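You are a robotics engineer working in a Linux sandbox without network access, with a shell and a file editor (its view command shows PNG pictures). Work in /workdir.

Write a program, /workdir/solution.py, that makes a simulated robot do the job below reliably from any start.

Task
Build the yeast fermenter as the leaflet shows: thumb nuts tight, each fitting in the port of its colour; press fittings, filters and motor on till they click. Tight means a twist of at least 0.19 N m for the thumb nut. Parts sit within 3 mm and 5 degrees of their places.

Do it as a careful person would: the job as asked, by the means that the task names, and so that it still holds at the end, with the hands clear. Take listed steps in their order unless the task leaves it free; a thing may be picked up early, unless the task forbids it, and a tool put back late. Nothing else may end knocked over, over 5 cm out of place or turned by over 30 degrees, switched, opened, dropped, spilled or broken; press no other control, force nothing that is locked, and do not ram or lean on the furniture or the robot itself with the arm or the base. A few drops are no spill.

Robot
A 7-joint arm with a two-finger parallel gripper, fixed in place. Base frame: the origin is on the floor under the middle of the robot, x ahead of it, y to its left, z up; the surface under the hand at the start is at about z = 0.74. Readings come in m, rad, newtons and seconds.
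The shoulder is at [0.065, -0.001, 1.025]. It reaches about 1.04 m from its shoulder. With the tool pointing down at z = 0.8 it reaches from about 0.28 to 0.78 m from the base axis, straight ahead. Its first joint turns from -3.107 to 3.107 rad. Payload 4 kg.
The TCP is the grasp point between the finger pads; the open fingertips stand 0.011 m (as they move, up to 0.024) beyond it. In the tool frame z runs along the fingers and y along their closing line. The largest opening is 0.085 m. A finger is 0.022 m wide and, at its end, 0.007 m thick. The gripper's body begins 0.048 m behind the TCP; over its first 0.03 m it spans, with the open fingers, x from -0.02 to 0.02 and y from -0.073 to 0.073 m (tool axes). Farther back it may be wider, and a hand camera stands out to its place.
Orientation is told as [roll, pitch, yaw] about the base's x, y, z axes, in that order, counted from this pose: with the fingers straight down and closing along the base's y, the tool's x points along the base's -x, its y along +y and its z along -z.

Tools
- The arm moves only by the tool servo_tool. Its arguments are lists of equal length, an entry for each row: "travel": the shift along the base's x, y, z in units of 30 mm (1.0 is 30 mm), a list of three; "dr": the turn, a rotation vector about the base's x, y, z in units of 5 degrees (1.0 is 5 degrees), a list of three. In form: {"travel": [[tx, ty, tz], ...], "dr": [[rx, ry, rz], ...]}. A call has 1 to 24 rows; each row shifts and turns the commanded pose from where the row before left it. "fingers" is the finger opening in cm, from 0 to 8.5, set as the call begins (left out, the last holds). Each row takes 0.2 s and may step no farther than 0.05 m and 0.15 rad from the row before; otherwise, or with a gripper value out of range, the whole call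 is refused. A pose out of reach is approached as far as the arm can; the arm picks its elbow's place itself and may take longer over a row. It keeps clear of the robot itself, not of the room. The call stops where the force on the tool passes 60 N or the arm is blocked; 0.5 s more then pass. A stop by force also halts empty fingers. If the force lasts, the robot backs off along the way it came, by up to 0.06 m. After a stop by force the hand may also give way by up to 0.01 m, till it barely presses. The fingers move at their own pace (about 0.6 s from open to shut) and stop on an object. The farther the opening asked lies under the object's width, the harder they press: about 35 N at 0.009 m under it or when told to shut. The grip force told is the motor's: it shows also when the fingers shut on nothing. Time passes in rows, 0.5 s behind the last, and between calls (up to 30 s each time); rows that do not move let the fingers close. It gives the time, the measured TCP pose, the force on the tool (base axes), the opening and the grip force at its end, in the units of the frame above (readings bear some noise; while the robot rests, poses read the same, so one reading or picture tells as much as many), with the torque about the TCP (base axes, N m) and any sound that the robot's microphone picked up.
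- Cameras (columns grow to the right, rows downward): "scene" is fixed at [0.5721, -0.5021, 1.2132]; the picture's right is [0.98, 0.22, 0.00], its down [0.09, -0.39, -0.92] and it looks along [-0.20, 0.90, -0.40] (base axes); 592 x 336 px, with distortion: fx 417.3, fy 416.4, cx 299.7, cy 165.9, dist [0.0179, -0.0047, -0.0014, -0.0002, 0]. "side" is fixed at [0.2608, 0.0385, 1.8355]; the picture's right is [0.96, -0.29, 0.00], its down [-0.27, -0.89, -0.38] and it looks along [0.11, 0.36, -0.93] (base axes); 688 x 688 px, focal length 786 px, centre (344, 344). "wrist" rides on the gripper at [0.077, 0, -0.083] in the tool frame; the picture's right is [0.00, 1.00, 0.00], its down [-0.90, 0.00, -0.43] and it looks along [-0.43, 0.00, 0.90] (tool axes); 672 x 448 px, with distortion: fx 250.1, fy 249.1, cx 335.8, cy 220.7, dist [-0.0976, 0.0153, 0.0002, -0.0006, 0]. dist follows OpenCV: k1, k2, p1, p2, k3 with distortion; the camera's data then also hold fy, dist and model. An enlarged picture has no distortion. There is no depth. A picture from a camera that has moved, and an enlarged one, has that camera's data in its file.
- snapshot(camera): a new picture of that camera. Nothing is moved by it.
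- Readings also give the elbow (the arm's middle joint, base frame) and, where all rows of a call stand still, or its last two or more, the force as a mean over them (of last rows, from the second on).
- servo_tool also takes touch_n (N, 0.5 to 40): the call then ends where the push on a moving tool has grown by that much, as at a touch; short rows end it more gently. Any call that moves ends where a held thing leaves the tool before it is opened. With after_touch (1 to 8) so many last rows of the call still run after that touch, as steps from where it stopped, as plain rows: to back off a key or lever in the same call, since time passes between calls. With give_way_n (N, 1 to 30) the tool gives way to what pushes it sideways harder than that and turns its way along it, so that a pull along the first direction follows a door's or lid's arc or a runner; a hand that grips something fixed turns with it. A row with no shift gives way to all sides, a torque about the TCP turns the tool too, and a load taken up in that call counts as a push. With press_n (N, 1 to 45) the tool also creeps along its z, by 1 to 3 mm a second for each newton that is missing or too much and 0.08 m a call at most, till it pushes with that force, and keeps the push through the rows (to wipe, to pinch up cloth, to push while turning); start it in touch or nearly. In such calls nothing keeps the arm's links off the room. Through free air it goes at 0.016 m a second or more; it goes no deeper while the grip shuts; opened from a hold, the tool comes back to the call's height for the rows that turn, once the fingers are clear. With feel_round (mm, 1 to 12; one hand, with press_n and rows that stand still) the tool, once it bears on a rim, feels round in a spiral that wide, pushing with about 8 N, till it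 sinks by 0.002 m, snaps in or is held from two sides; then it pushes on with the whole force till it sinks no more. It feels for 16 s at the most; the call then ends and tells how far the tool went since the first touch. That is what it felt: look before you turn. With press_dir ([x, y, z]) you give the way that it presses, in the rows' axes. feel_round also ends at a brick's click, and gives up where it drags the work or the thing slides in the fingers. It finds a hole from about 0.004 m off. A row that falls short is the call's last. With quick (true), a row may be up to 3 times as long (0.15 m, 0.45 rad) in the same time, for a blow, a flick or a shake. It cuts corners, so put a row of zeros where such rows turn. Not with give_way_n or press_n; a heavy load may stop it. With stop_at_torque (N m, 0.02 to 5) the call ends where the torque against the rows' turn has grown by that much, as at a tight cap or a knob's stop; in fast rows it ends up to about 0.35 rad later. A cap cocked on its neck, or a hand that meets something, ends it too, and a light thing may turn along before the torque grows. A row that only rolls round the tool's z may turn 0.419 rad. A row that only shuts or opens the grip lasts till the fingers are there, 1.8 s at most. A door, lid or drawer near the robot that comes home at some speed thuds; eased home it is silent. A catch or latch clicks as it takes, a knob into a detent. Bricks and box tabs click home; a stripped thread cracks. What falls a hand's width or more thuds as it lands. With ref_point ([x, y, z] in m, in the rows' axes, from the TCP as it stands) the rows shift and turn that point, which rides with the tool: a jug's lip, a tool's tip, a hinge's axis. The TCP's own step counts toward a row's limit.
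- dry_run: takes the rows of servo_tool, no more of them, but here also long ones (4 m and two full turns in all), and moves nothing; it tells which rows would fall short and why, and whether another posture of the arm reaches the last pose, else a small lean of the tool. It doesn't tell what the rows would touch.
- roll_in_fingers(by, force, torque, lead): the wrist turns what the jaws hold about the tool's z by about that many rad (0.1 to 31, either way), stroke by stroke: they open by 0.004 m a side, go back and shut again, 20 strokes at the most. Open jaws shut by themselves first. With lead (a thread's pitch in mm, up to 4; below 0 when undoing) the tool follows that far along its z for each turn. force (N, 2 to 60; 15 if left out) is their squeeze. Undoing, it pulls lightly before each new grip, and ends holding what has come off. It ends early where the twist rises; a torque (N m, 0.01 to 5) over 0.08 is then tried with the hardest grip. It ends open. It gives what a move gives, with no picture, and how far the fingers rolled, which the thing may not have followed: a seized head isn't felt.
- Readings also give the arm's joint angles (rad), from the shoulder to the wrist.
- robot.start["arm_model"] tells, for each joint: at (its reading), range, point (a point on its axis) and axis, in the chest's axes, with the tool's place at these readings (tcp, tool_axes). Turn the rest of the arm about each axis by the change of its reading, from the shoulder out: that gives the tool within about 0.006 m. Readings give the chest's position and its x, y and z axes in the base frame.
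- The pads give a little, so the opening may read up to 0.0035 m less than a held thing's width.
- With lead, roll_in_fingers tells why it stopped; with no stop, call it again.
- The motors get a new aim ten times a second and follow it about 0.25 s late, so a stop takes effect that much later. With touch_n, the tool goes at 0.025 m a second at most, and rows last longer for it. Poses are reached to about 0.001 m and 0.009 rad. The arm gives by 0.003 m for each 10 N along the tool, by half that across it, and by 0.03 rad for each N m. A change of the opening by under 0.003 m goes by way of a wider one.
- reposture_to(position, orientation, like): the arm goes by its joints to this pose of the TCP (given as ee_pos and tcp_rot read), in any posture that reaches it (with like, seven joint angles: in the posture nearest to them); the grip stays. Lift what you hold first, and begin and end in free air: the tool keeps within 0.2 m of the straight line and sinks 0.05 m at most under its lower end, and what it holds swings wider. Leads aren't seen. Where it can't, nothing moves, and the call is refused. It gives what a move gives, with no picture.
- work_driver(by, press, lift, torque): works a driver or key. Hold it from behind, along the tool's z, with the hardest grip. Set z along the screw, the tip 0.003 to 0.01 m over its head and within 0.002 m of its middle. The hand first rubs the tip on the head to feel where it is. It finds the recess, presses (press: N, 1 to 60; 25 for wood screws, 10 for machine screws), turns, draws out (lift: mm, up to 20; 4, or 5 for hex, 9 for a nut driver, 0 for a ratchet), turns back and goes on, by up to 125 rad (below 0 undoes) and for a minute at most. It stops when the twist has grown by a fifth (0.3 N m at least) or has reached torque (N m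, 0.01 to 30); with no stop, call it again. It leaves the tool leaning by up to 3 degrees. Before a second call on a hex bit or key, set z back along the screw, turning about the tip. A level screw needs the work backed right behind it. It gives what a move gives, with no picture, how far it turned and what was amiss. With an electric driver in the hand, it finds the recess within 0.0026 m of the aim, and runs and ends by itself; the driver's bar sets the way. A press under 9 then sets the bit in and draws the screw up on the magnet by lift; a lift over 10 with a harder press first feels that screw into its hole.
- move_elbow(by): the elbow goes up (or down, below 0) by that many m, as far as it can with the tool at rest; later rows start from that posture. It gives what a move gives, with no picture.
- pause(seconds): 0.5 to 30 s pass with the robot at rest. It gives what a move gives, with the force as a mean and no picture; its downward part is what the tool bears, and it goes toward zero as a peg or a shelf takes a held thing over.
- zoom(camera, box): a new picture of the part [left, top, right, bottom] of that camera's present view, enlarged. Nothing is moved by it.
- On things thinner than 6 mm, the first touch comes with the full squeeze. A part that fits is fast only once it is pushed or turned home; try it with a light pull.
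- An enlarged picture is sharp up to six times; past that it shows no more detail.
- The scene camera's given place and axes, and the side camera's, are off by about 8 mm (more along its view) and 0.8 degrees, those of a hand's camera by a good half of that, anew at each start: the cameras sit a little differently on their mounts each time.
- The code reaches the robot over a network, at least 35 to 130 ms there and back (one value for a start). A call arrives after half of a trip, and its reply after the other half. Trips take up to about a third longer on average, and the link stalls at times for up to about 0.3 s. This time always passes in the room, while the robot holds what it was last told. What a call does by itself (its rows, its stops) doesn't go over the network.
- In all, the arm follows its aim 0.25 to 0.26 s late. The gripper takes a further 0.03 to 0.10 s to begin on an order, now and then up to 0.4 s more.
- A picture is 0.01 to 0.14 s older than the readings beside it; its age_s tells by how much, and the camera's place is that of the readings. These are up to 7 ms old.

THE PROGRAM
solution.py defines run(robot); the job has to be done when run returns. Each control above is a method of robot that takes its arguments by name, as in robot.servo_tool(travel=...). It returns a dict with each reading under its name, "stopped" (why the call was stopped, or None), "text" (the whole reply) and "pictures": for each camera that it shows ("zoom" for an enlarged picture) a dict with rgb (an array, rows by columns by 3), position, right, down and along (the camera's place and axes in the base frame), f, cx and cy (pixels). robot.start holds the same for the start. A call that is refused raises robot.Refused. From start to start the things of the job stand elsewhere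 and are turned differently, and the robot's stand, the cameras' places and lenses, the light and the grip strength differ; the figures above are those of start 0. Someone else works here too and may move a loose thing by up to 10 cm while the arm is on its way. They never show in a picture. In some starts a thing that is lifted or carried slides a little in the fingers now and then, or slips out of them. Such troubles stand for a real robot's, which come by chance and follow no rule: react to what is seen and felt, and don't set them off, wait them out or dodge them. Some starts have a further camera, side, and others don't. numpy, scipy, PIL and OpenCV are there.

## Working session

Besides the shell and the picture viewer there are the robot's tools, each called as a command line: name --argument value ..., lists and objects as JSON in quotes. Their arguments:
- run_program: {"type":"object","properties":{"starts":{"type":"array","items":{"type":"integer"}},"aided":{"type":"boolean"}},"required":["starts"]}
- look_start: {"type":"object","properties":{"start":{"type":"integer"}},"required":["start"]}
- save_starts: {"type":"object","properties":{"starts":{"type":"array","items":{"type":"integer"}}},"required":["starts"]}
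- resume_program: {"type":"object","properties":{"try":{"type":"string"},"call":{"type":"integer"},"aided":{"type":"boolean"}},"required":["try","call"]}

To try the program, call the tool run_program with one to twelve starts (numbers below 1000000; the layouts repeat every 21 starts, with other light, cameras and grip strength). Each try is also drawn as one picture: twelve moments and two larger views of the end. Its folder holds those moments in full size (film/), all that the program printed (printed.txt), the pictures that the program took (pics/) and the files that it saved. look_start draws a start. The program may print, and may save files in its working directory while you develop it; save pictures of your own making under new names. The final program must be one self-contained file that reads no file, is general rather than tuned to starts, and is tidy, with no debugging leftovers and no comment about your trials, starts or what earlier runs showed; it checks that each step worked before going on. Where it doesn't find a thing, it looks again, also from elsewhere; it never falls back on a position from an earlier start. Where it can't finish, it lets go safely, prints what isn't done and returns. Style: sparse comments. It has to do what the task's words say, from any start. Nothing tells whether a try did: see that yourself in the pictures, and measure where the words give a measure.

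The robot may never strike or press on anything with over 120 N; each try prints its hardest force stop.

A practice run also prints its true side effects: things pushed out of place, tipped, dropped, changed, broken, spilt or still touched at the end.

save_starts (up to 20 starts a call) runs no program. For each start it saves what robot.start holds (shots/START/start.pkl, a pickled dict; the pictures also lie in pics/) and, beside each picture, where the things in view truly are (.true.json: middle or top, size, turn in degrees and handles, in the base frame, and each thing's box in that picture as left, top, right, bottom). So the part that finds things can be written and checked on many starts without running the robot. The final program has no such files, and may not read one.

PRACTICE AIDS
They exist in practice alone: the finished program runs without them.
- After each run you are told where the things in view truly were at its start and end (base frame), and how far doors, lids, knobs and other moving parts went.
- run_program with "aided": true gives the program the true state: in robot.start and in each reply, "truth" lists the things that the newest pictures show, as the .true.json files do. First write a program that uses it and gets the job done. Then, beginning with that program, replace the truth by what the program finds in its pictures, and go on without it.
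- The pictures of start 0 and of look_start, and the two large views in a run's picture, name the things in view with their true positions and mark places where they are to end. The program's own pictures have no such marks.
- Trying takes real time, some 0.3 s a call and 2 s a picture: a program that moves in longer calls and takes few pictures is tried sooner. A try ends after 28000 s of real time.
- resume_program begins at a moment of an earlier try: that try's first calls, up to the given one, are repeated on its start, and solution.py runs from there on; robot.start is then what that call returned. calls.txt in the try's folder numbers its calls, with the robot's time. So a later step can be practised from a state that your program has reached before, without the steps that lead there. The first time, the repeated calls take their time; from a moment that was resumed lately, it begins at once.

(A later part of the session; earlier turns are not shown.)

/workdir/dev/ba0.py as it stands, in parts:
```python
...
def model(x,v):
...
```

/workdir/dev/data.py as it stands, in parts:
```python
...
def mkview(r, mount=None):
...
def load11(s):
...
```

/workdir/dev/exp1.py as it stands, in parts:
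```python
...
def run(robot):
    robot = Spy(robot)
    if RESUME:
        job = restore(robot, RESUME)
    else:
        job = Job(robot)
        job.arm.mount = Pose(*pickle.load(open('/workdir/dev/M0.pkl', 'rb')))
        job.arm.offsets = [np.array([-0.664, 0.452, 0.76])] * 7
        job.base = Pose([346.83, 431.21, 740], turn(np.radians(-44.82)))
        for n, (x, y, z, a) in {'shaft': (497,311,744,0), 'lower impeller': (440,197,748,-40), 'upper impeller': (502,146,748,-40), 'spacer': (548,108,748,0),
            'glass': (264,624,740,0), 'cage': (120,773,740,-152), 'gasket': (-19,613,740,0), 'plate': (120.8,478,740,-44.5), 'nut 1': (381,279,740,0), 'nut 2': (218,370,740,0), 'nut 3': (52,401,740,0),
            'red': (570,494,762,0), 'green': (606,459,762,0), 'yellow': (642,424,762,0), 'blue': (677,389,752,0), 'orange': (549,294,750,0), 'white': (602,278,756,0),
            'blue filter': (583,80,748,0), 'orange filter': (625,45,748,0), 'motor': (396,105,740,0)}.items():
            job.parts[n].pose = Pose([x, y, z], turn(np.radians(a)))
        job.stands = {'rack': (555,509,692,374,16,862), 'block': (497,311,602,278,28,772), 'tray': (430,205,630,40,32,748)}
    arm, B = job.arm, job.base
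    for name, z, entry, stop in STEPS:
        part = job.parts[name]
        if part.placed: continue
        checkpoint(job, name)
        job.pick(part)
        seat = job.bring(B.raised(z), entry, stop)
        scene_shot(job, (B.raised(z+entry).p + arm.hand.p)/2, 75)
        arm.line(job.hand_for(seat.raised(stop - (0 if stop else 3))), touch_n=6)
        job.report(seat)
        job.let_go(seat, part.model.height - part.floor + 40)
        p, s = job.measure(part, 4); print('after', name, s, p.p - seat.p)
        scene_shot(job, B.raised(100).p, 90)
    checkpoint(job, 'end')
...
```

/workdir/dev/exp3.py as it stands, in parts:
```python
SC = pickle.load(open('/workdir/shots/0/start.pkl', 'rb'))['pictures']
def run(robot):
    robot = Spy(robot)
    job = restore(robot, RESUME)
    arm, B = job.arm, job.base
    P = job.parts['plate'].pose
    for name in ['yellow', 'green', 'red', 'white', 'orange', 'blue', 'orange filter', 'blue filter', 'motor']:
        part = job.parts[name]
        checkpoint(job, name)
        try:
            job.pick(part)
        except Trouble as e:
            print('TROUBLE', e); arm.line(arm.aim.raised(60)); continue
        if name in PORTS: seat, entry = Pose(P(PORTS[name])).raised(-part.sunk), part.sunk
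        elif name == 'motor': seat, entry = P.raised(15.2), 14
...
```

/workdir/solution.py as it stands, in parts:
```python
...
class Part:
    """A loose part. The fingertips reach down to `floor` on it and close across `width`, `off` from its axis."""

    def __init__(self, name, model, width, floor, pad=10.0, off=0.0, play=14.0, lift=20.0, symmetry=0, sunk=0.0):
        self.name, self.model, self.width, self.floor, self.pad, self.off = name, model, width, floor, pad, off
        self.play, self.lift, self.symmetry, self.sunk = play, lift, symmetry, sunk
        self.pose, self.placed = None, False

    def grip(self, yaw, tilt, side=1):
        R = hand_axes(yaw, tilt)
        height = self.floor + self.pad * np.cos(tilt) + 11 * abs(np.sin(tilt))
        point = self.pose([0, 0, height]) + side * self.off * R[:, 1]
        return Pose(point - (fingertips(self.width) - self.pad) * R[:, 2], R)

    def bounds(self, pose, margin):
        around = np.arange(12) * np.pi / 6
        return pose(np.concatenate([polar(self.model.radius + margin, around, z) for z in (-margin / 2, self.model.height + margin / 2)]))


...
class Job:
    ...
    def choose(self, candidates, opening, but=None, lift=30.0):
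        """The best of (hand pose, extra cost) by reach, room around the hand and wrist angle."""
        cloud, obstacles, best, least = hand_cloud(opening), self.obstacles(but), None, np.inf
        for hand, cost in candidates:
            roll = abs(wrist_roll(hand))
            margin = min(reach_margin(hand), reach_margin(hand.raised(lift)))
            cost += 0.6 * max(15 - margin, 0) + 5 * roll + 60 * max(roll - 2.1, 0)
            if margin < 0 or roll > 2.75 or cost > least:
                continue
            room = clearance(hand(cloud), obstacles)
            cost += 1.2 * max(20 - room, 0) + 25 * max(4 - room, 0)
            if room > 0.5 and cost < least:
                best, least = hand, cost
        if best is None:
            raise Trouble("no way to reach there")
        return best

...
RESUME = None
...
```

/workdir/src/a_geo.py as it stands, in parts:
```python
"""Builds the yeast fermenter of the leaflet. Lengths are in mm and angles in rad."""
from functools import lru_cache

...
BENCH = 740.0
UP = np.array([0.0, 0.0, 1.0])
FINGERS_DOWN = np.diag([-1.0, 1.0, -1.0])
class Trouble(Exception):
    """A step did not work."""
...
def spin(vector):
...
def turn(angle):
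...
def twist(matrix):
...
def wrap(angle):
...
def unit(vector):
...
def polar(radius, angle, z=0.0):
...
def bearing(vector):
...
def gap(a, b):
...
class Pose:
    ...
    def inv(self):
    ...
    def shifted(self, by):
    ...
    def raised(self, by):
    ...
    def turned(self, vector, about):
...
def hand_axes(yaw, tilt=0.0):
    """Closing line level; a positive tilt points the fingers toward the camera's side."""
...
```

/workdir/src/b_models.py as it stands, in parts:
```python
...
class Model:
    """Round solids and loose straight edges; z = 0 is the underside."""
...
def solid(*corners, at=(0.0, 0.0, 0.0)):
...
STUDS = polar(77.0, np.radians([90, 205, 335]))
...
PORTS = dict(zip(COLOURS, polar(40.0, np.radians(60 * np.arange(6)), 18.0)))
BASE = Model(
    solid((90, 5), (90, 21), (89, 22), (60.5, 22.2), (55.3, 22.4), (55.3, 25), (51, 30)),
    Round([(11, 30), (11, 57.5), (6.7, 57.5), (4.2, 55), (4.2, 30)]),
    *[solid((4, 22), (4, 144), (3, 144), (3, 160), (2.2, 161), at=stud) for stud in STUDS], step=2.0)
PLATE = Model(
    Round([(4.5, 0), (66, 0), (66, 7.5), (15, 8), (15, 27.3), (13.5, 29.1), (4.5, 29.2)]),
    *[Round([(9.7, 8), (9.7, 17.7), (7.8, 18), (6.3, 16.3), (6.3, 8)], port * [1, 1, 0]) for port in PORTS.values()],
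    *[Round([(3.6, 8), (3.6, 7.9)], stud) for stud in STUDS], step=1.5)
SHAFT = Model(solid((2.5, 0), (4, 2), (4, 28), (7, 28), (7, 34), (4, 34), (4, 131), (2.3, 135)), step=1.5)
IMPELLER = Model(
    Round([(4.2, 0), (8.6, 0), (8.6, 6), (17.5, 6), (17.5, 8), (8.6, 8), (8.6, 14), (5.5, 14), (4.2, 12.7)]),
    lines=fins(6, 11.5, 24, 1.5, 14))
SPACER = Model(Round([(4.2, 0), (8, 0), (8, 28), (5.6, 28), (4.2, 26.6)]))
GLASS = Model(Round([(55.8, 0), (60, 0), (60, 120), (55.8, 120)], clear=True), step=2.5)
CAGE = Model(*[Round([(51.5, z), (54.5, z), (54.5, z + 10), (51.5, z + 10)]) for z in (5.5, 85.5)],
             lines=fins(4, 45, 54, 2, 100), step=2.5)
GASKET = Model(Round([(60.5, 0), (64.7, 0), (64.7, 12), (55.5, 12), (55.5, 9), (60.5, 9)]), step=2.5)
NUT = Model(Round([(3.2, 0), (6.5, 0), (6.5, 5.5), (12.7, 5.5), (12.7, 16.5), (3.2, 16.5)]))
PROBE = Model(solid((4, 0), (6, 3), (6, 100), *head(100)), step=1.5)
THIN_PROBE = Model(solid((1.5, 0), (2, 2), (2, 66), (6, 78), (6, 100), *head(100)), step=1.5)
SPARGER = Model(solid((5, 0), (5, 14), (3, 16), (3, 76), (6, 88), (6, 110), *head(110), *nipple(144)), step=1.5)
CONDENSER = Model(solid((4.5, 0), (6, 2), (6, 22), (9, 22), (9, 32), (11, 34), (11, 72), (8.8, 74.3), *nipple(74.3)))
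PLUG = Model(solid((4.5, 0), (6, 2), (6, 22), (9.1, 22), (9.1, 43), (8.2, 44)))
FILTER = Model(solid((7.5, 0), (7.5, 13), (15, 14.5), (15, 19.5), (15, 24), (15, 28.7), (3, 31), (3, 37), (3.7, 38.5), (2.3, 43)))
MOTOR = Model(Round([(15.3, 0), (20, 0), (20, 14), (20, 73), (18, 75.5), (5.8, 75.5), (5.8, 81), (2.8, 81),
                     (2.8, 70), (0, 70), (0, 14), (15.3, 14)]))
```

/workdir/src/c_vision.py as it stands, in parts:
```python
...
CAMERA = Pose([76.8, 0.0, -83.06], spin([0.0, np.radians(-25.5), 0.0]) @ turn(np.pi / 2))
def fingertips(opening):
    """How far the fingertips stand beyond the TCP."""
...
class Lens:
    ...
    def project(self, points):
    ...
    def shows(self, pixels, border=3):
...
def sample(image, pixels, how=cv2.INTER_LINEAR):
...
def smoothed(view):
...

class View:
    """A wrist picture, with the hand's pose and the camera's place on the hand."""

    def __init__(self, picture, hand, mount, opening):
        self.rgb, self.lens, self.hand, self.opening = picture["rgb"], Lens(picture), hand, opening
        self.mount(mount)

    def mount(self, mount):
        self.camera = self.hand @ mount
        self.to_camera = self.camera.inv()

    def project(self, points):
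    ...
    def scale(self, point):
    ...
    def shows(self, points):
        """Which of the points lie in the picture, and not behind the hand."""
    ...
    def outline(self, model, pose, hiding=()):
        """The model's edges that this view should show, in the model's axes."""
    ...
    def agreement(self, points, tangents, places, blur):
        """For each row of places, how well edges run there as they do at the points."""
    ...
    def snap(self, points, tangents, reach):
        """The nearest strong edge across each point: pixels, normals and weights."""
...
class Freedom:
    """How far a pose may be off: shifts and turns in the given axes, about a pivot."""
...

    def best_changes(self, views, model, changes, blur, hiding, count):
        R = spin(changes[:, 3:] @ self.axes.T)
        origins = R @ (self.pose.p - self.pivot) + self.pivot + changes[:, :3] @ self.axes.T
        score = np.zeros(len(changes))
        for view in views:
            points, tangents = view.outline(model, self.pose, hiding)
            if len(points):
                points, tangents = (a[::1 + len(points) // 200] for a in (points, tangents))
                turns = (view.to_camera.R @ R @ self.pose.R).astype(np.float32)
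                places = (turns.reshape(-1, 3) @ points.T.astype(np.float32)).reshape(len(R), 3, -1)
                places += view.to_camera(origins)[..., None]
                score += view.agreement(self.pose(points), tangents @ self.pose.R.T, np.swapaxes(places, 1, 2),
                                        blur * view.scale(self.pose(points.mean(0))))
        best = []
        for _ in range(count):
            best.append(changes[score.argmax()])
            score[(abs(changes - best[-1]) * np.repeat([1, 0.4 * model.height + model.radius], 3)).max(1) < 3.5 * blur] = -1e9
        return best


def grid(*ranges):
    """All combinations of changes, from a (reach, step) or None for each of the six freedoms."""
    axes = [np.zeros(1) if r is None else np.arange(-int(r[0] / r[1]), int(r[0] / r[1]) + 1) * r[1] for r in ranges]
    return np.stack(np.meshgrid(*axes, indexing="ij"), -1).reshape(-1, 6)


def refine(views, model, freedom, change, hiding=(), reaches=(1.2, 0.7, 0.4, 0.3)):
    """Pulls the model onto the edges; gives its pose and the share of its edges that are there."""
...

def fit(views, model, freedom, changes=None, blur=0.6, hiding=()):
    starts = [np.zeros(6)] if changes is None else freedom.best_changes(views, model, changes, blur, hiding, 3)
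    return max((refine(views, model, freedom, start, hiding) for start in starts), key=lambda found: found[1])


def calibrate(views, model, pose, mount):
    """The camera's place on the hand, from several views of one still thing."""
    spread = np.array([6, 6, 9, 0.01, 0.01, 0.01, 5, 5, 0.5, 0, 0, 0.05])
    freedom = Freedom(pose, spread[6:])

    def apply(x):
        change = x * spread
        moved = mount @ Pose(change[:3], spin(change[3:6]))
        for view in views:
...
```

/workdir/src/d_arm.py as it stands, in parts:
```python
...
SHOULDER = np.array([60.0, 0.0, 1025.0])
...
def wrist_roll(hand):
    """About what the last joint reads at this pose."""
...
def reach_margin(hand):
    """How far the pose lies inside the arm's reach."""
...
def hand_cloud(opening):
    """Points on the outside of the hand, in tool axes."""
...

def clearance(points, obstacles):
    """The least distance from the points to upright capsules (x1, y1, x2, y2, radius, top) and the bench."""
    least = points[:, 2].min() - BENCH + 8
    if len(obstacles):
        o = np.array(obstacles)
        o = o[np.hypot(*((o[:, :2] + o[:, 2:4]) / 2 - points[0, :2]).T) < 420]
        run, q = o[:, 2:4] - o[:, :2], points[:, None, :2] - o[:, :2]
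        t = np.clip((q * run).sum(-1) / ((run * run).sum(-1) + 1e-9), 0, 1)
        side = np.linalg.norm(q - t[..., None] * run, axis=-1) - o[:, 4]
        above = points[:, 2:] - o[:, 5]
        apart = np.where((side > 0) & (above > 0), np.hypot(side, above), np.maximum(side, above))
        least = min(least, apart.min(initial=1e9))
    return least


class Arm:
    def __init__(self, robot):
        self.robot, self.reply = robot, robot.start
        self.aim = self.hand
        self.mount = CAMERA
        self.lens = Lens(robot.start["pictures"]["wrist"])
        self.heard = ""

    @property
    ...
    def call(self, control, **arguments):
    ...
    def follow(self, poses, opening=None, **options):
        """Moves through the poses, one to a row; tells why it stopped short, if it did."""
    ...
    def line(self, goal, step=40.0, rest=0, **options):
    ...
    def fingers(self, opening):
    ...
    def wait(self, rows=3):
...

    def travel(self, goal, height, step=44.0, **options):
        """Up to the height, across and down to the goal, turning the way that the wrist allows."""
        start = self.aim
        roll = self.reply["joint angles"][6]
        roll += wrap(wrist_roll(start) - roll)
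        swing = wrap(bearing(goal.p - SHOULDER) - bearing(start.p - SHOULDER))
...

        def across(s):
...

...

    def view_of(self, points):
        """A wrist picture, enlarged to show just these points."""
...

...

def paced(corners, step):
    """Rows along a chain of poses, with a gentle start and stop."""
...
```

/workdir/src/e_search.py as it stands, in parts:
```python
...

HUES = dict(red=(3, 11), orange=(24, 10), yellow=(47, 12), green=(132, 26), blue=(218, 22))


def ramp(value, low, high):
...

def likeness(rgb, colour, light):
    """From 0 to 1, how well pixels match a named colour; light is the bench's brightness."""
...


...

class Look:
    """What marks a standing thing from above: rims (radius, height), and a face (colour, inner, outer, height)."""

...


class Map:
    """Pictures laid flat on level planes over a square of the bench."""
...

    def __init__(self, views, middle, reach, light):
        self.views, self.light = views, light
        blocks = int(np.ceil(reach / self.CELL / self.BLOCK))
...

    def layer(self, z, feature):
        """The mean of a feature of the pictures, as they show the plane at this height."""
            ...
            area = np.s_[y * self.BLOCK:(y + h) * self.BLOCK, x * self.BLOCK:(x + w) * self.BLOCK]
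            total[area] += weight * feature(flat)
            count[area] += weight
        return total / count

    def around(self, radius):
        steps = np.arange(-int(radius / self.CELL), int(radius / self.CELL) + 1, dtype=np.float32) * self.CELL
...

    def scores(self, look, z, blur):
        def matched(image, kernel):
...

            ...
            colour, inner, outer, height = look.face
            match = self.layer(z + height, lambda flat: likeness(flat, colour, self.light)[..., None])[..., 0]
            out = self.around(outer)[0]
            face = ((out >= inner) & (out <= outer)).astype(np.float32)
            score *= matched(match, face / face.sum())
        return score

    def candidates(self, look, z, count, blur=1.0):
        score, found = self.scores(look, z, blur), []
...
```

View /tmp/o.png

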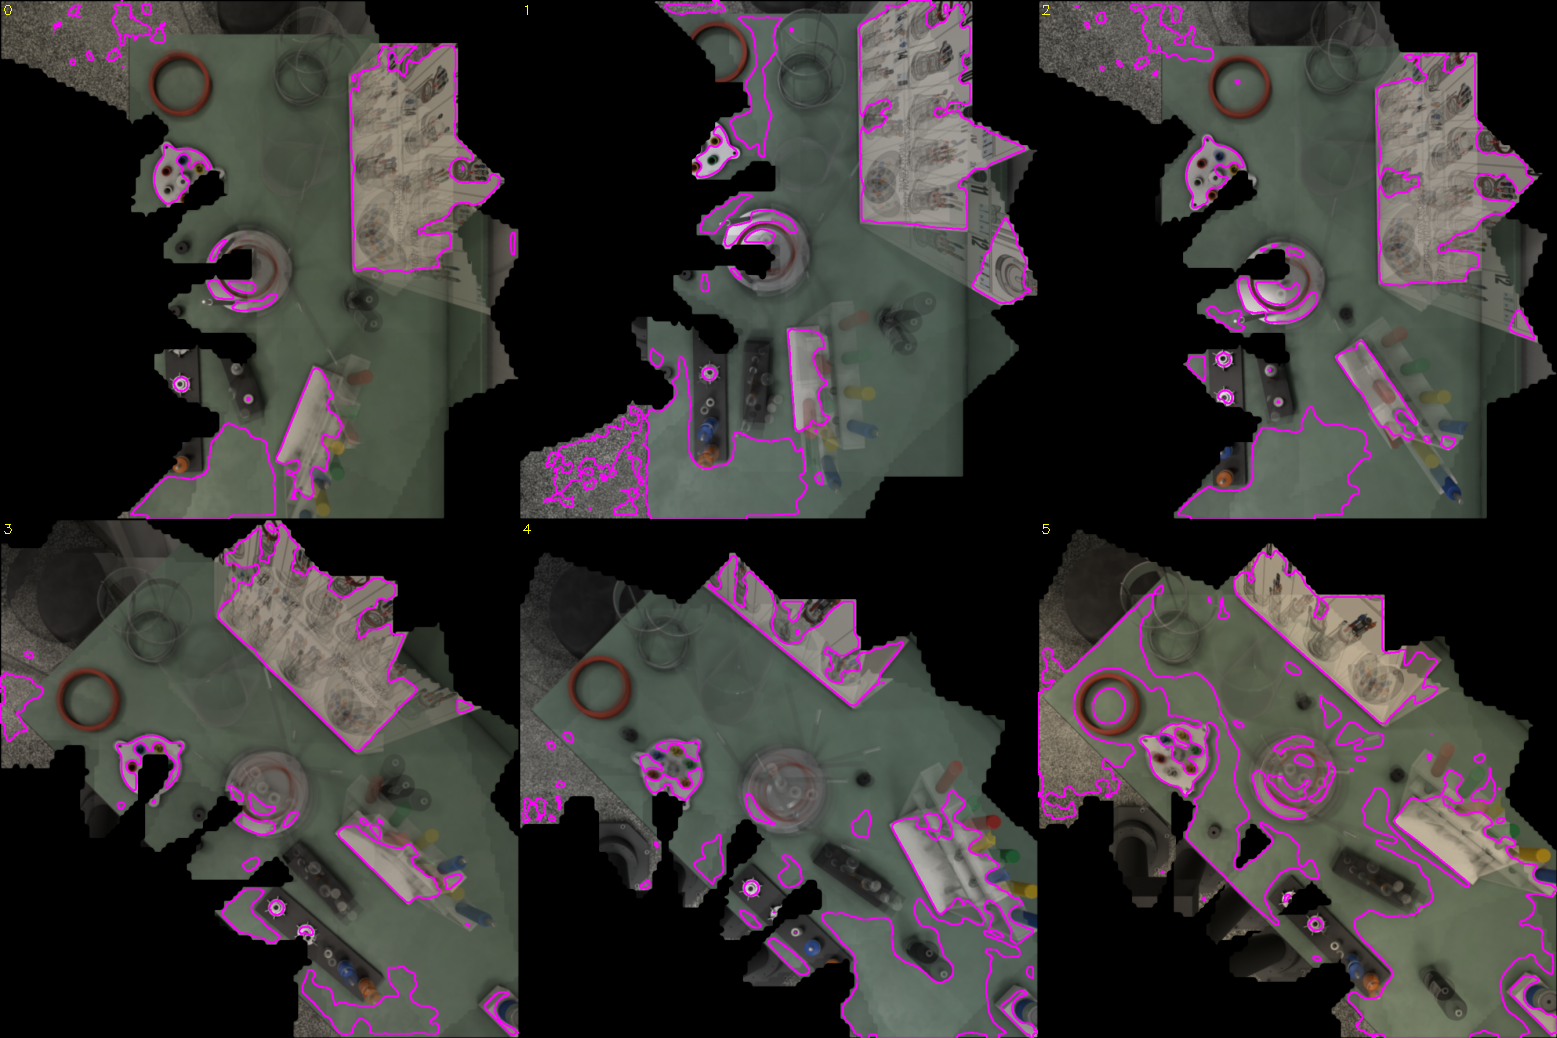

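View /workdir/start0/pics/000_scene.png

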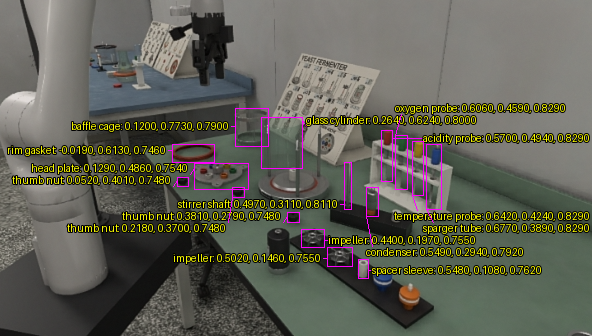

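```bash
cd /workdir && python3 - <<'EOF'
p='/workdir/src/c_vision.py'; s=open(p).read()
old=s[s.index('    def best_changes('):s.index('def grid(')]
new='''    def scores(self, views, model, changes, blur, hiding=()):
        R = spin(changes[:, 3:] @ self.axes.T)
        origins = R @ (self.pose.p - self.pivot) + self.pivot + changes[:, :3] @ self.axes.T
        score = np.zeros(len(changes))
        for view in views:
            points, tangents = view.outline(model, self.pose, hiding)
            if len(points):
                points, tangents = (a[::1 + len(points) // 200] for a in (points, tangents))
                turns = (view.to_camera.R @ R @ self.pose.R).astype(np.float32)
                places = (turns.reshape(-1, 3) @ points.T.astype(np.float32)).reshape(len(R), 3, -1)
                places += view.to_camera(origins)[..., None]
                score += view.agreement(self.pose(points), tangents @ self.pose.R.T, np.swapaxes(places, 1, 2),
                                        blur * view.scale(self.pose(points.mean(0))))
        return score


'''
s=s.replace(old,new)
old=s[s.index('def fit('):s.index('def calibrate(')]
new='''def fit(views, model, freedom, changes=None, blur=0.6, hiding=()):
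    """Refines the best few of the changes."""
    starts = [np.zeros(6)]
    if changes is not None:
        score, lever = freedom.scores(views, model, changes, blur, hiding), 0.4 * model.height + model.radius
        starts = []
        while len(starts) < 3 and score.max() > -np.inf:
            starts.append(changes[score.argmax()])
            score[(abs(changes - starts[-1]) * np.repeat([1, lever], 3)).max(1) < 3.5 * blur] = -np.inf
    return max((refine(views, model, freedom, start, hiding) for start in starts), key=lambda found: found[1])


'''
s=s.replace(old,new)
s=s.replace('''class View:
    """A wrist picture, with the hand's pose and the camera's place on the hand."""
''','''class View:
    """A wrist picture, with the hand's pose and the camera's place on the hand."""
''')
open(p,'w').write(s)

p='/workdir/src/d_arm.py'; s=open(p).read()
old=s[s.index('def clearance('):s.index('class Arm:')]
new='''def beside(points, obstacles):
    """How far each point lies beside and above each upright capsule (x1, y1, x2, y2, radius, top)."""
    o = np.array(obstacles).reshape(-1, 6)
    run = o[:, 2:4] - o[:, :2]

    def side(points):
        q = points[:, None, :2] - o[:, :2]
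        t = np.clip((q * run).sum(-1) / ((run * run).sum(-1) + 1e-9), 0, 1)
        return np.linalg.norm(q - t[..., None] * run, axis=-1) - o[:, 4]

    middle = points.mean(0)
    near = side(middle[None])[0] < np.hypot(*(points - middle)[:, :2].T).max() + 30
    near &= o[:, 5] > points[:, 2].min() - 30
    o, run = o[near], run[near]
    return side(points), points[:, 2:] - o[:, 5]


def clearance(points, obstacles):
    side, above = beside(points, obstacles)
    apart = np.where((side > 0) & (above > 0), np.hypot(side, above), np.maximum(side, above))
    return apart.min(initial=30.0)


def rise_needed(points, obstacles):
    side, above = beside(points, obstacles)
    return np.max(18 - above[side < 20], initial=BENCH + 30 - points[:, 2].min())


def paced(corners, step):
    """Rows along a chain of poses, with a gentle start and stop."""
    pairs = list(zip(corners, corners[1:]))
    turns = [twist(b.R @ a.R.T) for a, b in pairs]
    costs = [max(np.linalg.norm(b.p - a.p) / step, np.linalg.norm(w) / 0.14, 1e-6) for (a, b), w in zip(pairs, turns)]
    marks = np.concatenate([[0], np.cumsum(costs)])
    if marks[-1] < 0.01:
        return []
    shares = np.ones(int(np.ceil(marks[-1])) + 1)
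    shares[[0, -1]] = 0.5
    poses = []
    for mark in np.cumsum(shares) / shares.sum() * marks[-1]:
        k = min(np.searchsorted(marks, mark), len(pairs)) - 1
        (a, b), s = pairs[k], (mark - marks[k]) / costs[k]
        poses.append(Pose(a.p + (b.p - a.p) * s, spin(turns[k] * s) @ a.R))
    return poses


'''
s=s.replace(old,new)
s=s[:s.rindex('def paced(')]
old=s[s.index('    def travel(self'):s.index('    def view_of(')]
new='''    def way(self, goal, height):
        """Poses across to the goal, no lower than the height, turning the way that the wrist allows."""
        start = self.aim
        roll = self.reply["joint angles"][6]
        roll += wrap(wrist_roll(start) - roll)
        swing = wrap(bearing(goal.p - SHOULDER) - bearing(start.p - SHOULDER))
        yaw = wrist_roll(goal) - roll + swing
        leans = [turn(-pose.yaw) @ pose.R for pose in (start, goal)]
        tipping = twist(leans[1] @ leans[0].T)
        poses = []
        for s in np.linspace(0, 1, 31):
            p = start.p + (goal.p - start.p) * s
            pose = Pose([*p[:2], max(p[2], height)], turn(start.yaw + yaw * s) @ spin(tipping * s) @ leans[0])
            outward = polar(2.0, bearing(p - SHOULDER)) * (1 if gap(p, SHOULDER) < 400 else -1)
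            for _ in range(80):
                if reach_margin(pose) < 0:
                    pose = pose.shifted(outward)
            poses.append(pose)
        return poses

    def travel(self, goal, body, obstacles, step=44.0, **options):
        """Up as far as the body (points in tool axes) needs to pass the obstacles, across and down."""
        height = 0.0
        for _ in range(4):
            way = self.way(goal, height)
            needed = [pose.p[2] + rise for pose in way if (rise := rise_needed(pose(body), obstacles)) > 0.5]
            if not needed:
                break
            height = max(needed)
        rows = paced([self.aim, way[0]], step) + paced(way, step) + paced([way[-1], goal], step)
        if self.follow(rows + [goal], **options):
            raise Trouble(f"the arm stopped on its way: {self.reply['stopped']}")
        if abs(self.reply["joint angles"][2]) > 0.6:
            self.call("move_elbow", by=0.3)
            self.aim = self.hand
            self.line(goal)

    def reposture(self, goal):
        """Goes to the goal with the elbow up and the wrist in the middle of its range."""
        like = [float(bearing(goal.p - SHOULDER)), 0.2, 0.0, 1.5, 0.0, 1.2, float(wrist_roll(goal))]
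        orientation = Rotation.from_matrix(goal.R @ FINGERS_DOWN).as_euler("xyz")
        self.call("reposture_to", position=(goal.p / 1000).tolist(), orientation=orientation.tolist(), like=like)
        self.aim = self.hand

'''
s=s.replace(old,new)
open(p,'w').write(s.rstrip()+'\n\n\n')

p='/workdir/src/e_search.py'; s=open(p).read()
old=s[s.index('def likeness('):s.index('class Look:')]
new='''def greenness(rgb):
    return 1 - (rgb[..., 0] + rgb[..., 2]) / (2 * rgb[..., 1] + 1)


def white_balance(views):
    """Gains that bring the bench to its usual colour."""
    pixels = np.concatenate([view.rgb[::8, ::8].reshape(-1, 3) for view in views]).astype(np.float32)
    bench = pixels[(greenness(pixels) > 0.08) & (pixels[:, 1] > 45)]
    return BENCH_COLOUR / np.median(bench, 0) if len(bench) > 100 else np.ones(3, np.float32)


def likeness(rgb, colour):
    """From 0 to 1, how well balanced pixels match a named colour."""
    hue, saturation, value = np.moveaxis(cv2.cvtColor(rgb, cv2.COLOR_RGB2HSV), -1, 0)
    if colour == "black":
        return ramp(value, 85, 65)
    if colour == "white":
        return ramp(value, 65, 95) * ramp(saturation, 0.28, 0.2) * ramp(greenness(rgb), 0.08, 0.05)
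    middle, spread = HUES[colour]
    off = abs((hue - middle + 180) % 360 - 180)
    return ramp(off, spread + 4, spread - 2) * ramp(saturation, 0.27, 0.38) * ramp(value, 30, 45)


def colour_matches(views, points, colour, gains):
    """The mean likeness at each point, over the views that show it."""
    shown = np.array([view.shows(points) for view in views])
    matches = [likeness(sample(smoothed(view), view.project(points)[None]) * gains, colour)[0] for view in views]
    return (shown * matches).sum(0) / np.maximum(shown.sum(0), 1)


'''
s=s.replace(old,new).replace("blue=(218, 22))\n","blue=(218, 22))\nBENCH_COLOUR = np.float32([86, 104, 88])\n")
s=s.replace("def __init__(self, views, middle, reach, light):\n        self.views, self.light = views, light","def __init__(self, views, middle, reach, gains):\n        self.views, self.gains = views, gains")
s=s.replace("feature(flat)\n","feature(flat * self.gains)\n")
s=s.replace('''            match = self.layer(z + height, lambda flat: likeness(flat, colour, self.light)[..., None])[..., 0]
''','')
s=s.replace("score *= matched(match, face / face.sum())","score *= matched(self.colour(z + height, colour), face / face.sum())")
s=s.replace('''    def around(self, radius):''','''    def colour(self, z, colour):
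        return self.layer(z, lambda flat: likeness(flat, colour)[..., None])[..., 0]

    def point(self, cell, z):
        return self.corner + [cell[0] * self.CELL, cell[1] * self.CELL, z]

    def around(self, radius):''')
old=s[s.index('    def candidates('):]
new='''    def candidates(self, look, z, taken, blur=1.0):
        """The likeliest places for a thing standing at this height, away from the taken (point, radius) spots."""
        score, found = self.scores(look, z, blur), []
        for point, radius in taken:
            cv2.circle(score, np.round((point - self.corner)[:2] / self.CELL).astype(int), int(radius / self.CELL), -1, -1)
        for _ in range(6):
            _, best, _, cell = cv2.minMaxLoc(score)
            if best < max(0.06, 0.45 * found[0][0] if found else 0):
                break
            found.append((best, self.point(cell, z)))
            cv2.circle(score, cell, int(max(8, look.rims[0][0] / 2) / self.CELL), -1, -1)
        return found

    def card(self, base):
        """Capsules over the leaflet, which leans back from the front edge of the largest pale patch behind the base."""
        pale = cv2.blur(self.colour(BENCH, "white"), (17, 17)) > 0.5
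        patches = cv2.findContours(pale.astype(np.uint8), cv2.RETR_EXTERNAL, cv2.CHAIN_APPROX_SIMPLE)[0]
        back = base.R[:, 1]
        patches = [c for c in patches if (self.point(c[:, 0].mean(0), BENCH) - base.p) @ back > 120]
        if not patches:
            return []
        hull = cv2.approxPolyDP(cv2.convexHull(max(patches, key=cv2.contourArea)), 8, True)[:, 0]
        corners = np.array([self.point(cell, 0.0) for cell in hull])
        a, b = max(zip(corners, np.roll(corners, -1, 0)), key=lambda edge: (edge[1] - edge[0]) @ base.R[:, 0])
        back = np.cross(UP, unit(b - a))
        return [(*(a + d * back)[:2], *(b + d * back)[:2], 10, BENCH + min(2.1 * (d + 10), 290)) for d in range(8, 170, 18)]


'''
s=s.replace(old,new)
open(p,'w').write(s)
EOF
cat > src/f_job.py <<'EOF'
# ---------------------------------------------------------------- the parts

BLOCK_TOP, RACK_TOP = 32.0, 122.0
FLOOR = Model(solid((200, -200), (200, 0)))


class Part:
    """A loose part. The fingertips reach down to `floor` on it and close across `width`, `off` from its axis.

    It rests at one of the heights `rests` over the bench, in a stand whose top is at `stand`.
    Its shape repeats after a turn by `period`, or is round.
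    """

    def __init__(self, name, model, look, width, floor, pad=10.0, off=0.0, play=12.0, period=0.0,
                 rests=(0.0,), stand=0.0, trust=0.55):
        self.name, self.model, self.look, self.period, self.trust = name, model, look, period, trust
        self.width, self.floor, self.pad, self.off, self.opening = width, floor, pad, off, width + play
        self.rests, self.stand = rests, stand
        self.pose, self.sunk, self.placed = None, 0.0, False

    def rest(self, pose):
        self.pose, self.placed = pose, False
        self.sunk = max(BENCH + self.stand - pose.p[2], 0.0) if pose.p[2] > BENCH + 2 else 0.0

    def grip(self, yaw, tilt, side=1):
        R = hand_axes(yaw, tilt)
        height = self.floor + self.pad * np.cos(tilt) + 11 * abs(np.sin(tilt))
        point = self.pose([0, 0, height]) + side * self.off * R[:, 1]
        return Pose(point - (fingertips(self.width) - self.pad) * R[:, 2], R)

    @property
    def above_tips(self):
        return self.model.height - self.floor

    def hiding(self, pose, sunk):
        return [(FLOOR, pose.raised(sunk - 0.5))] if sunk else []

    def bounds(self, pose, margin, sunk=0.0):
        around = np.arange(16) * np.pi / 8
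        heights = np.linspace(sunk - margin / 2, self.model.height + margin / 2, 4)
        return pose(polar(self.model.radius + margin, around, heights[:, None]).reshape(-1, 3))


def kit():
    """The parts, in the order in which they are best told apart."""
    def probe(colour, model):
        return Part(colour + " probe", model, Look([(9.1, 134)], (colour, 0, 8, 134)), 18, 106, 12, rests=(22,), stand=RACK_TOP)

    def air_filter(colour):
        return Part(colour + " filter", FILTER, Look([(15, 28.7)], (colour, 6, 13, 30)), 30, 11, rests=(8, 0))

    def impeller(name):
        return Part(name, IMPELLER, Look([(17.5, 8), (8.6, 14), (4.5, 14)], ("white", 10, 16, 8)), 48, 2.5, 6,
                    play=14, period=np.pi / 3, rests=(8, 0))

    def nut(name):
        return Part(name, NUT, Look([(12.7, 16.5), (3.2, 16.5)], ("black", 0, 11, 16.5)), 25.5, 4, 7, play=16, trust=0.45)

    parts = [
        Part("base", BASE, Look([(90, 21), (60.5, 22), (55.3, 22)], ("white", 65, 85, 22)), 0, 0, period=2 * np.pi, trust=0.45),
        Part("head plate", PLATE, Look([(66, 8), (15, 28)], ("white", 52, 64, 8)), 30, 12, 9, play=9, period=2 * np.pi),
        Part("gasket", GASKET, Look([(64.7, 12), (55.5, 12)], ("red", 57, 63, 12)), 9.5, 2.5, 6, 60, 18, trust=0.3),
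        Part("cage", CAGE, Look([(54.5, 95.5), (51.5, 95.5), (54.5, 15.5)]), 3, 86, 5, 53, 18, np.pi / 2, trust=0.45),
        Part("glass", GLASS, Look([(60, 120), (60, 0)]), 4, 95, 12, 58, 16, trust=0.3),
        Part("motor", MOTOR, Look([(20, 73), (5.8, 81)], ("black", 8, 17, 75)), 40, 48, 13, trust=0.45),
        probe("yellow", THIN_PROBE), probe("green", PROBE), probe("red", PROBE),
        Part("sparger", SPARGER, Look([(9.1, 144)], ("blue", 5, 8, 144)), 18, 116, 12, rests=(12,), stand=RACK_TOP),
        air_filter("orange"), air_filter("blue"), impeller("lower impeller"), impeller("upper impeller"),
        Part("plug", PLUG, Look([(9.1, 44)], ("white", 0, 8, 44)), 18, 25, rests=(10, 0), stand=BLOCK_TOP),
        Part("spacer", SPACER, Look([(8, 28), (4.5, 28)], ("white", 5, 7.5, 28)), 16, 5, play=16, rests=(8, 0)),
        Part("condenser", CONDENSER, Look([(11, 73), (4, 81)]), 22, 46, 12, rests=(10,), stand=BLOCK_TOP),
        Part("shaft", SHAFT, Look([(7, 34), (4, 131)]), 8, 105, 15, play=22, rests=(4,), stand=BLOCK_TOP),
        nut("nut 1"), nut("nut 2"), nut("nut 3")]
    return {part.name: part for part in parts}


def capsule(a, b, radius, top):
    return (a[0], a[1], b[0], b[1], radius, top)


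def stand_under(parts, overhang, radius, top):
    points = [part.pose.p for part in parts if part.pose and part.sunk]
    if len(points) < 2:
        return []
    a, b = max(((a, b) for a in points for b in points), key=lambda ends: gap(*ends))
    return [capsule(a - overhang * unit(b - a), b + overhang * unit(b - a), radius, BENCH + top)]


# ---------------------------------------------------------------- looking and moving

class Bench:
    """Knows where the things are, and moves the hand among them."""

    def __init__(self, robot):
        self.arm = Arm(robot)
        self.parts = kit()
        self.base, self.plate = self.parts["base"], self.parts["head plate"]
        self.stands, self.gains = [], None
        self.held, self.in_hand = None, None

    def obstacles(self, but=None):
        found = list(self.stands)
        for part in self.parts.values():
            if part.pose and part not in (but, self.held) and not (part.placed and part.off):
                found += [capsule(part.pose(at), part.pose(at), r, part.pose(at)[2] + z) for at, r, z in part.model.posts]
        return found

    def travel(self, goal, opening=None):
        body = hand_cloud(max(self.arm.opening, opening or 0))[::2]
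        if self.held:
            body = np.concatenate([body, self.held.bounds(self.in_hand, 0)])
        self.arm.travel(goal, body, self.obstacles(), 36 if self.held else 44, opening=opening)

    def choose(self, candidates, opening, but=None, lift=30.0):
        """The best of (hand pose, extra cost) by reach, room around the hand and wrist angle."""
        cloud, obstacles, best, least = hand_cloud(opening), self.obstacles(but), None, np.inf
        for hand, cost in candidates:
            roll = abs(wrist_roll(hand))
            margin = min(reach_margin(hand), reach_margin(hand.raised(lift)))
            cost += 0.6 * max(15 - margin, 0) + 5 * roll + 60 * max(roll - 2.1, 0)
            if margin < 0 or roll > 2.75 or cost > least:
                continue
            points = hand(cloud)
            room = min(clearance(points, obstacles), 20 if points[:, 2].min() > BENCH + 1 else 0)
            cost += 1.2 * (20 - room) + 25 * max(4 - room, 0)
            if room > 0.5 and cost < least:
                best, least = hand, cost
        if best is None:
            raise Trouble("there is no way to reach it")
        return best

    def camera_at(self, azimuth, radius, height, tilt):
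        R = hand_axes(azimuth + np.pi, np.radians(tilt))
        return Pose(SHOULDER * [1, 1, 0] + polar(radius, azimuth, BENCH + height) - R @ CAMERA.p, R)

    def scan(self, *place):
        """Pictures of all that shows ahead of the fingers."""
        self.travel(self.camera_at(*place), None if self.held else 85)
        self.arm.wait(2)
        return [self.arm.view((across, 0.29), 0.5) for across in (0.29, 0.71)]

    def survey(self, shift=0.0):
        middle = bearing(self.base.pose.p - SHOULDER) + shift
        far = [(middle + np.radians(side), 500, 400, 27) for side in (-39, -13, 13, 39)]
        near = [(middle + np.radians(side), 430, 390, 0) for side in (42, 14, -14, -42)]
        return [view for place in far + near for view in self.scan(*place)]

    def facing(self, part, views, point):
        """The turn that suits a part standing at the point."""
        if part is self.plate:
            yaws = np.radians(np.arange(0, 360, 4))
            rims = polar(8.5, np.arange(6) * np.pi / 3)
            matches = [colour_matches(views, np.concatenate([Pose(point, turn(yaw))(PORTS[colour] + rims) for yaw in yaws]),
                                      colour, self.gains) for colour in HUES]
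            return yaws[np.sum(matches, 0).reshape(len(yaws), -1).sum(1).argmax()]
        changes = grid((2, 2), (2, 2), None, None, None, (0.28, 0.035))
        sectors = np.arange(0, part.period - 0.01, np.pi / 6)
        scores = [Freedom(Pose(point, turn(yaw)), np.zeros(6)).scores(views, part.model, changes, 1.2) for yaw in sectors]
        return max(((s.max() - np.median(s), yaw + changes[s.argmax(), 5]) for s, yaw in zip(scores, sectors)), default=(0, 0))[1]

    def tint(self, part, views, pose):
        """How well the part's face has its colour."""
        if not part.look.face:
            return 1.0
        colour, inner, outer, z = part.look.face
        points = pose(polar((inner + outer) / 2, np.arange(16) * np.pi / 8, z))
        shown = np.any([view.shows(points) for view in views], 0)
        return colour_matches(views, points, colour, self.gains)[shown].mean() if shown.any() else 0.5

    def find(self, part, chart, rough=False):
        """Looks for the part all over the map; tells if it is there."""
        taken = [(other.pose.p, other.model.radius * (0.8 if other is self.plate else 1) + 0.5 * part.model.radius)
                 for other in self.parts.values() if other.pose and other is not part and other is not self.held]
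        slack = 8.0 if rough else 3.0
        best, most = None, 0.0
        for z in part.rests:
            for _, point in chart.candidates(part.look, BENCH + z, taken, slack / 3):
                part_at = Pose(point)
                sunk = max(part.stand - z, 0) if z else 0
                bounds = part.bounds(part_at, 0, sunk)
                worth = {view: view.shows(bounds).mean() ** 2 * view.scale(point) for view in chart.views}
                views = [view for view in sorted(worth, key=worth.get)[-1 if rough else -3:] if worth[view]]
                if not views:
                    continue
                part_at.R = turn(self.facing(part, views, point))
                freedom = Freedom(part_at, [slack, slack, slack if rough else 0.3, 0, 0, 0.1 if part.period else 0])
                changes = grid((slack, slack / 4), (slack, slack / 4), None, None, None, (0.06, 0.03) if part.period else None)
                pose, share = fit(views, part.model, freedom, changes, slack / 5, part.hiding(part_at, sunk))
                merit = share * (0.4 + 0.6 * self.tint(part, views, pose))
                if merit > most:
                    best, most = Pose([*pose.p[:2], BENCH + z], pose.R), merit
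        if most > 0.75 * part.trust:
            part.rest(best)
        return most > 0.75 * part.trust

    def find_base(self):
        start = bearing(self.arm.hand.p - SHOULDER)
        try:
            self.arm.reposture(self.camera_at(start, 430, 500, 14))
        except self.arm.robot.Refused:
            pass
        for side in np.radians([0, 40, -40, 80, -80]):
            views = self.scan(start + side, 430, 500, 14)
            self.gains = white_balance(views)
            if self.find(self.base, Map(views, polar(500, start + side), 560, self.gains), rough=True):
                return
        raise Trouble("the base is nowhere to be seen")

    def calibrate(self):
        """Finds the camera's true place on the hand by looking at the head plate from all round."""
        pose, views = self.plate.pose, []
        for roll, x, y, z in ((0, 0, 0, 110), (1.6, 0, 0, 110), (0.8, 0, 170, 205), (-0.8, 0, -170, 205),
                              (-1.6, 0, 0, 110), (0, -60, 0, 205)):
            R = hand_axes(bearing(pose.p - SHOULDER) + np.pi + roll)
            self.travel(Pose(pose.p + R @ [x, y, 0] + z * UP, R), 40)
            self.arm.wait(2)
            views.append(self.arm.view_of(self.plate.bounds(pose, 15)))
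        mount, pose, share = calibrate(views, PLATE, pose, self.arm.mount)
        if share > 0.65:
            self.arm.mount = mount
            self.plate.rest(Pose([*pose.p[:2], BENCH], pose.R))
        return share > 0.65

    def chart(self, views):
        for view in views:
            view.mount(self.arm.mount)
        self.gains = white_balance(views)
        return Map(views, self.base.pose.p + polar(20, bearing(self.base.pose.p - SHOULDER)), 540, self.gains)

    def take_stock(self):
        self.find_base()
        for shift in (0.0, 0.2, -0.2):
            views = self.survey(shift)
            if self.find(self.plate, self.chart(views), rough=True) and self.calibrate():
                break
        else:
            raise Trouble("the head plate could not be measured")
        for shift in (0.2, -0.2, None):
            chart = self.chart(views)
            for part in self.parts.values():
                if part.pose is None or part is self.base:
                    self.find(part, chart)
            missing = [name for name, part in self.parts.items() if part.pose is None]
            if not missing or shift is None:
                break
            views = self.survey(shift)
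        rack = [self.parts[name] for name in ("red probe", "green probe", "yellow probe", "sparger")]
        block = [self.parts[name] for name in ("shaft", "condenser", "plug")]
        self.stands = chart.card(self.base.pose) + stand_under(rack, 22, 18, RACK_TOP) + stand_under(block, 10, 28, BLOCK_TOP)
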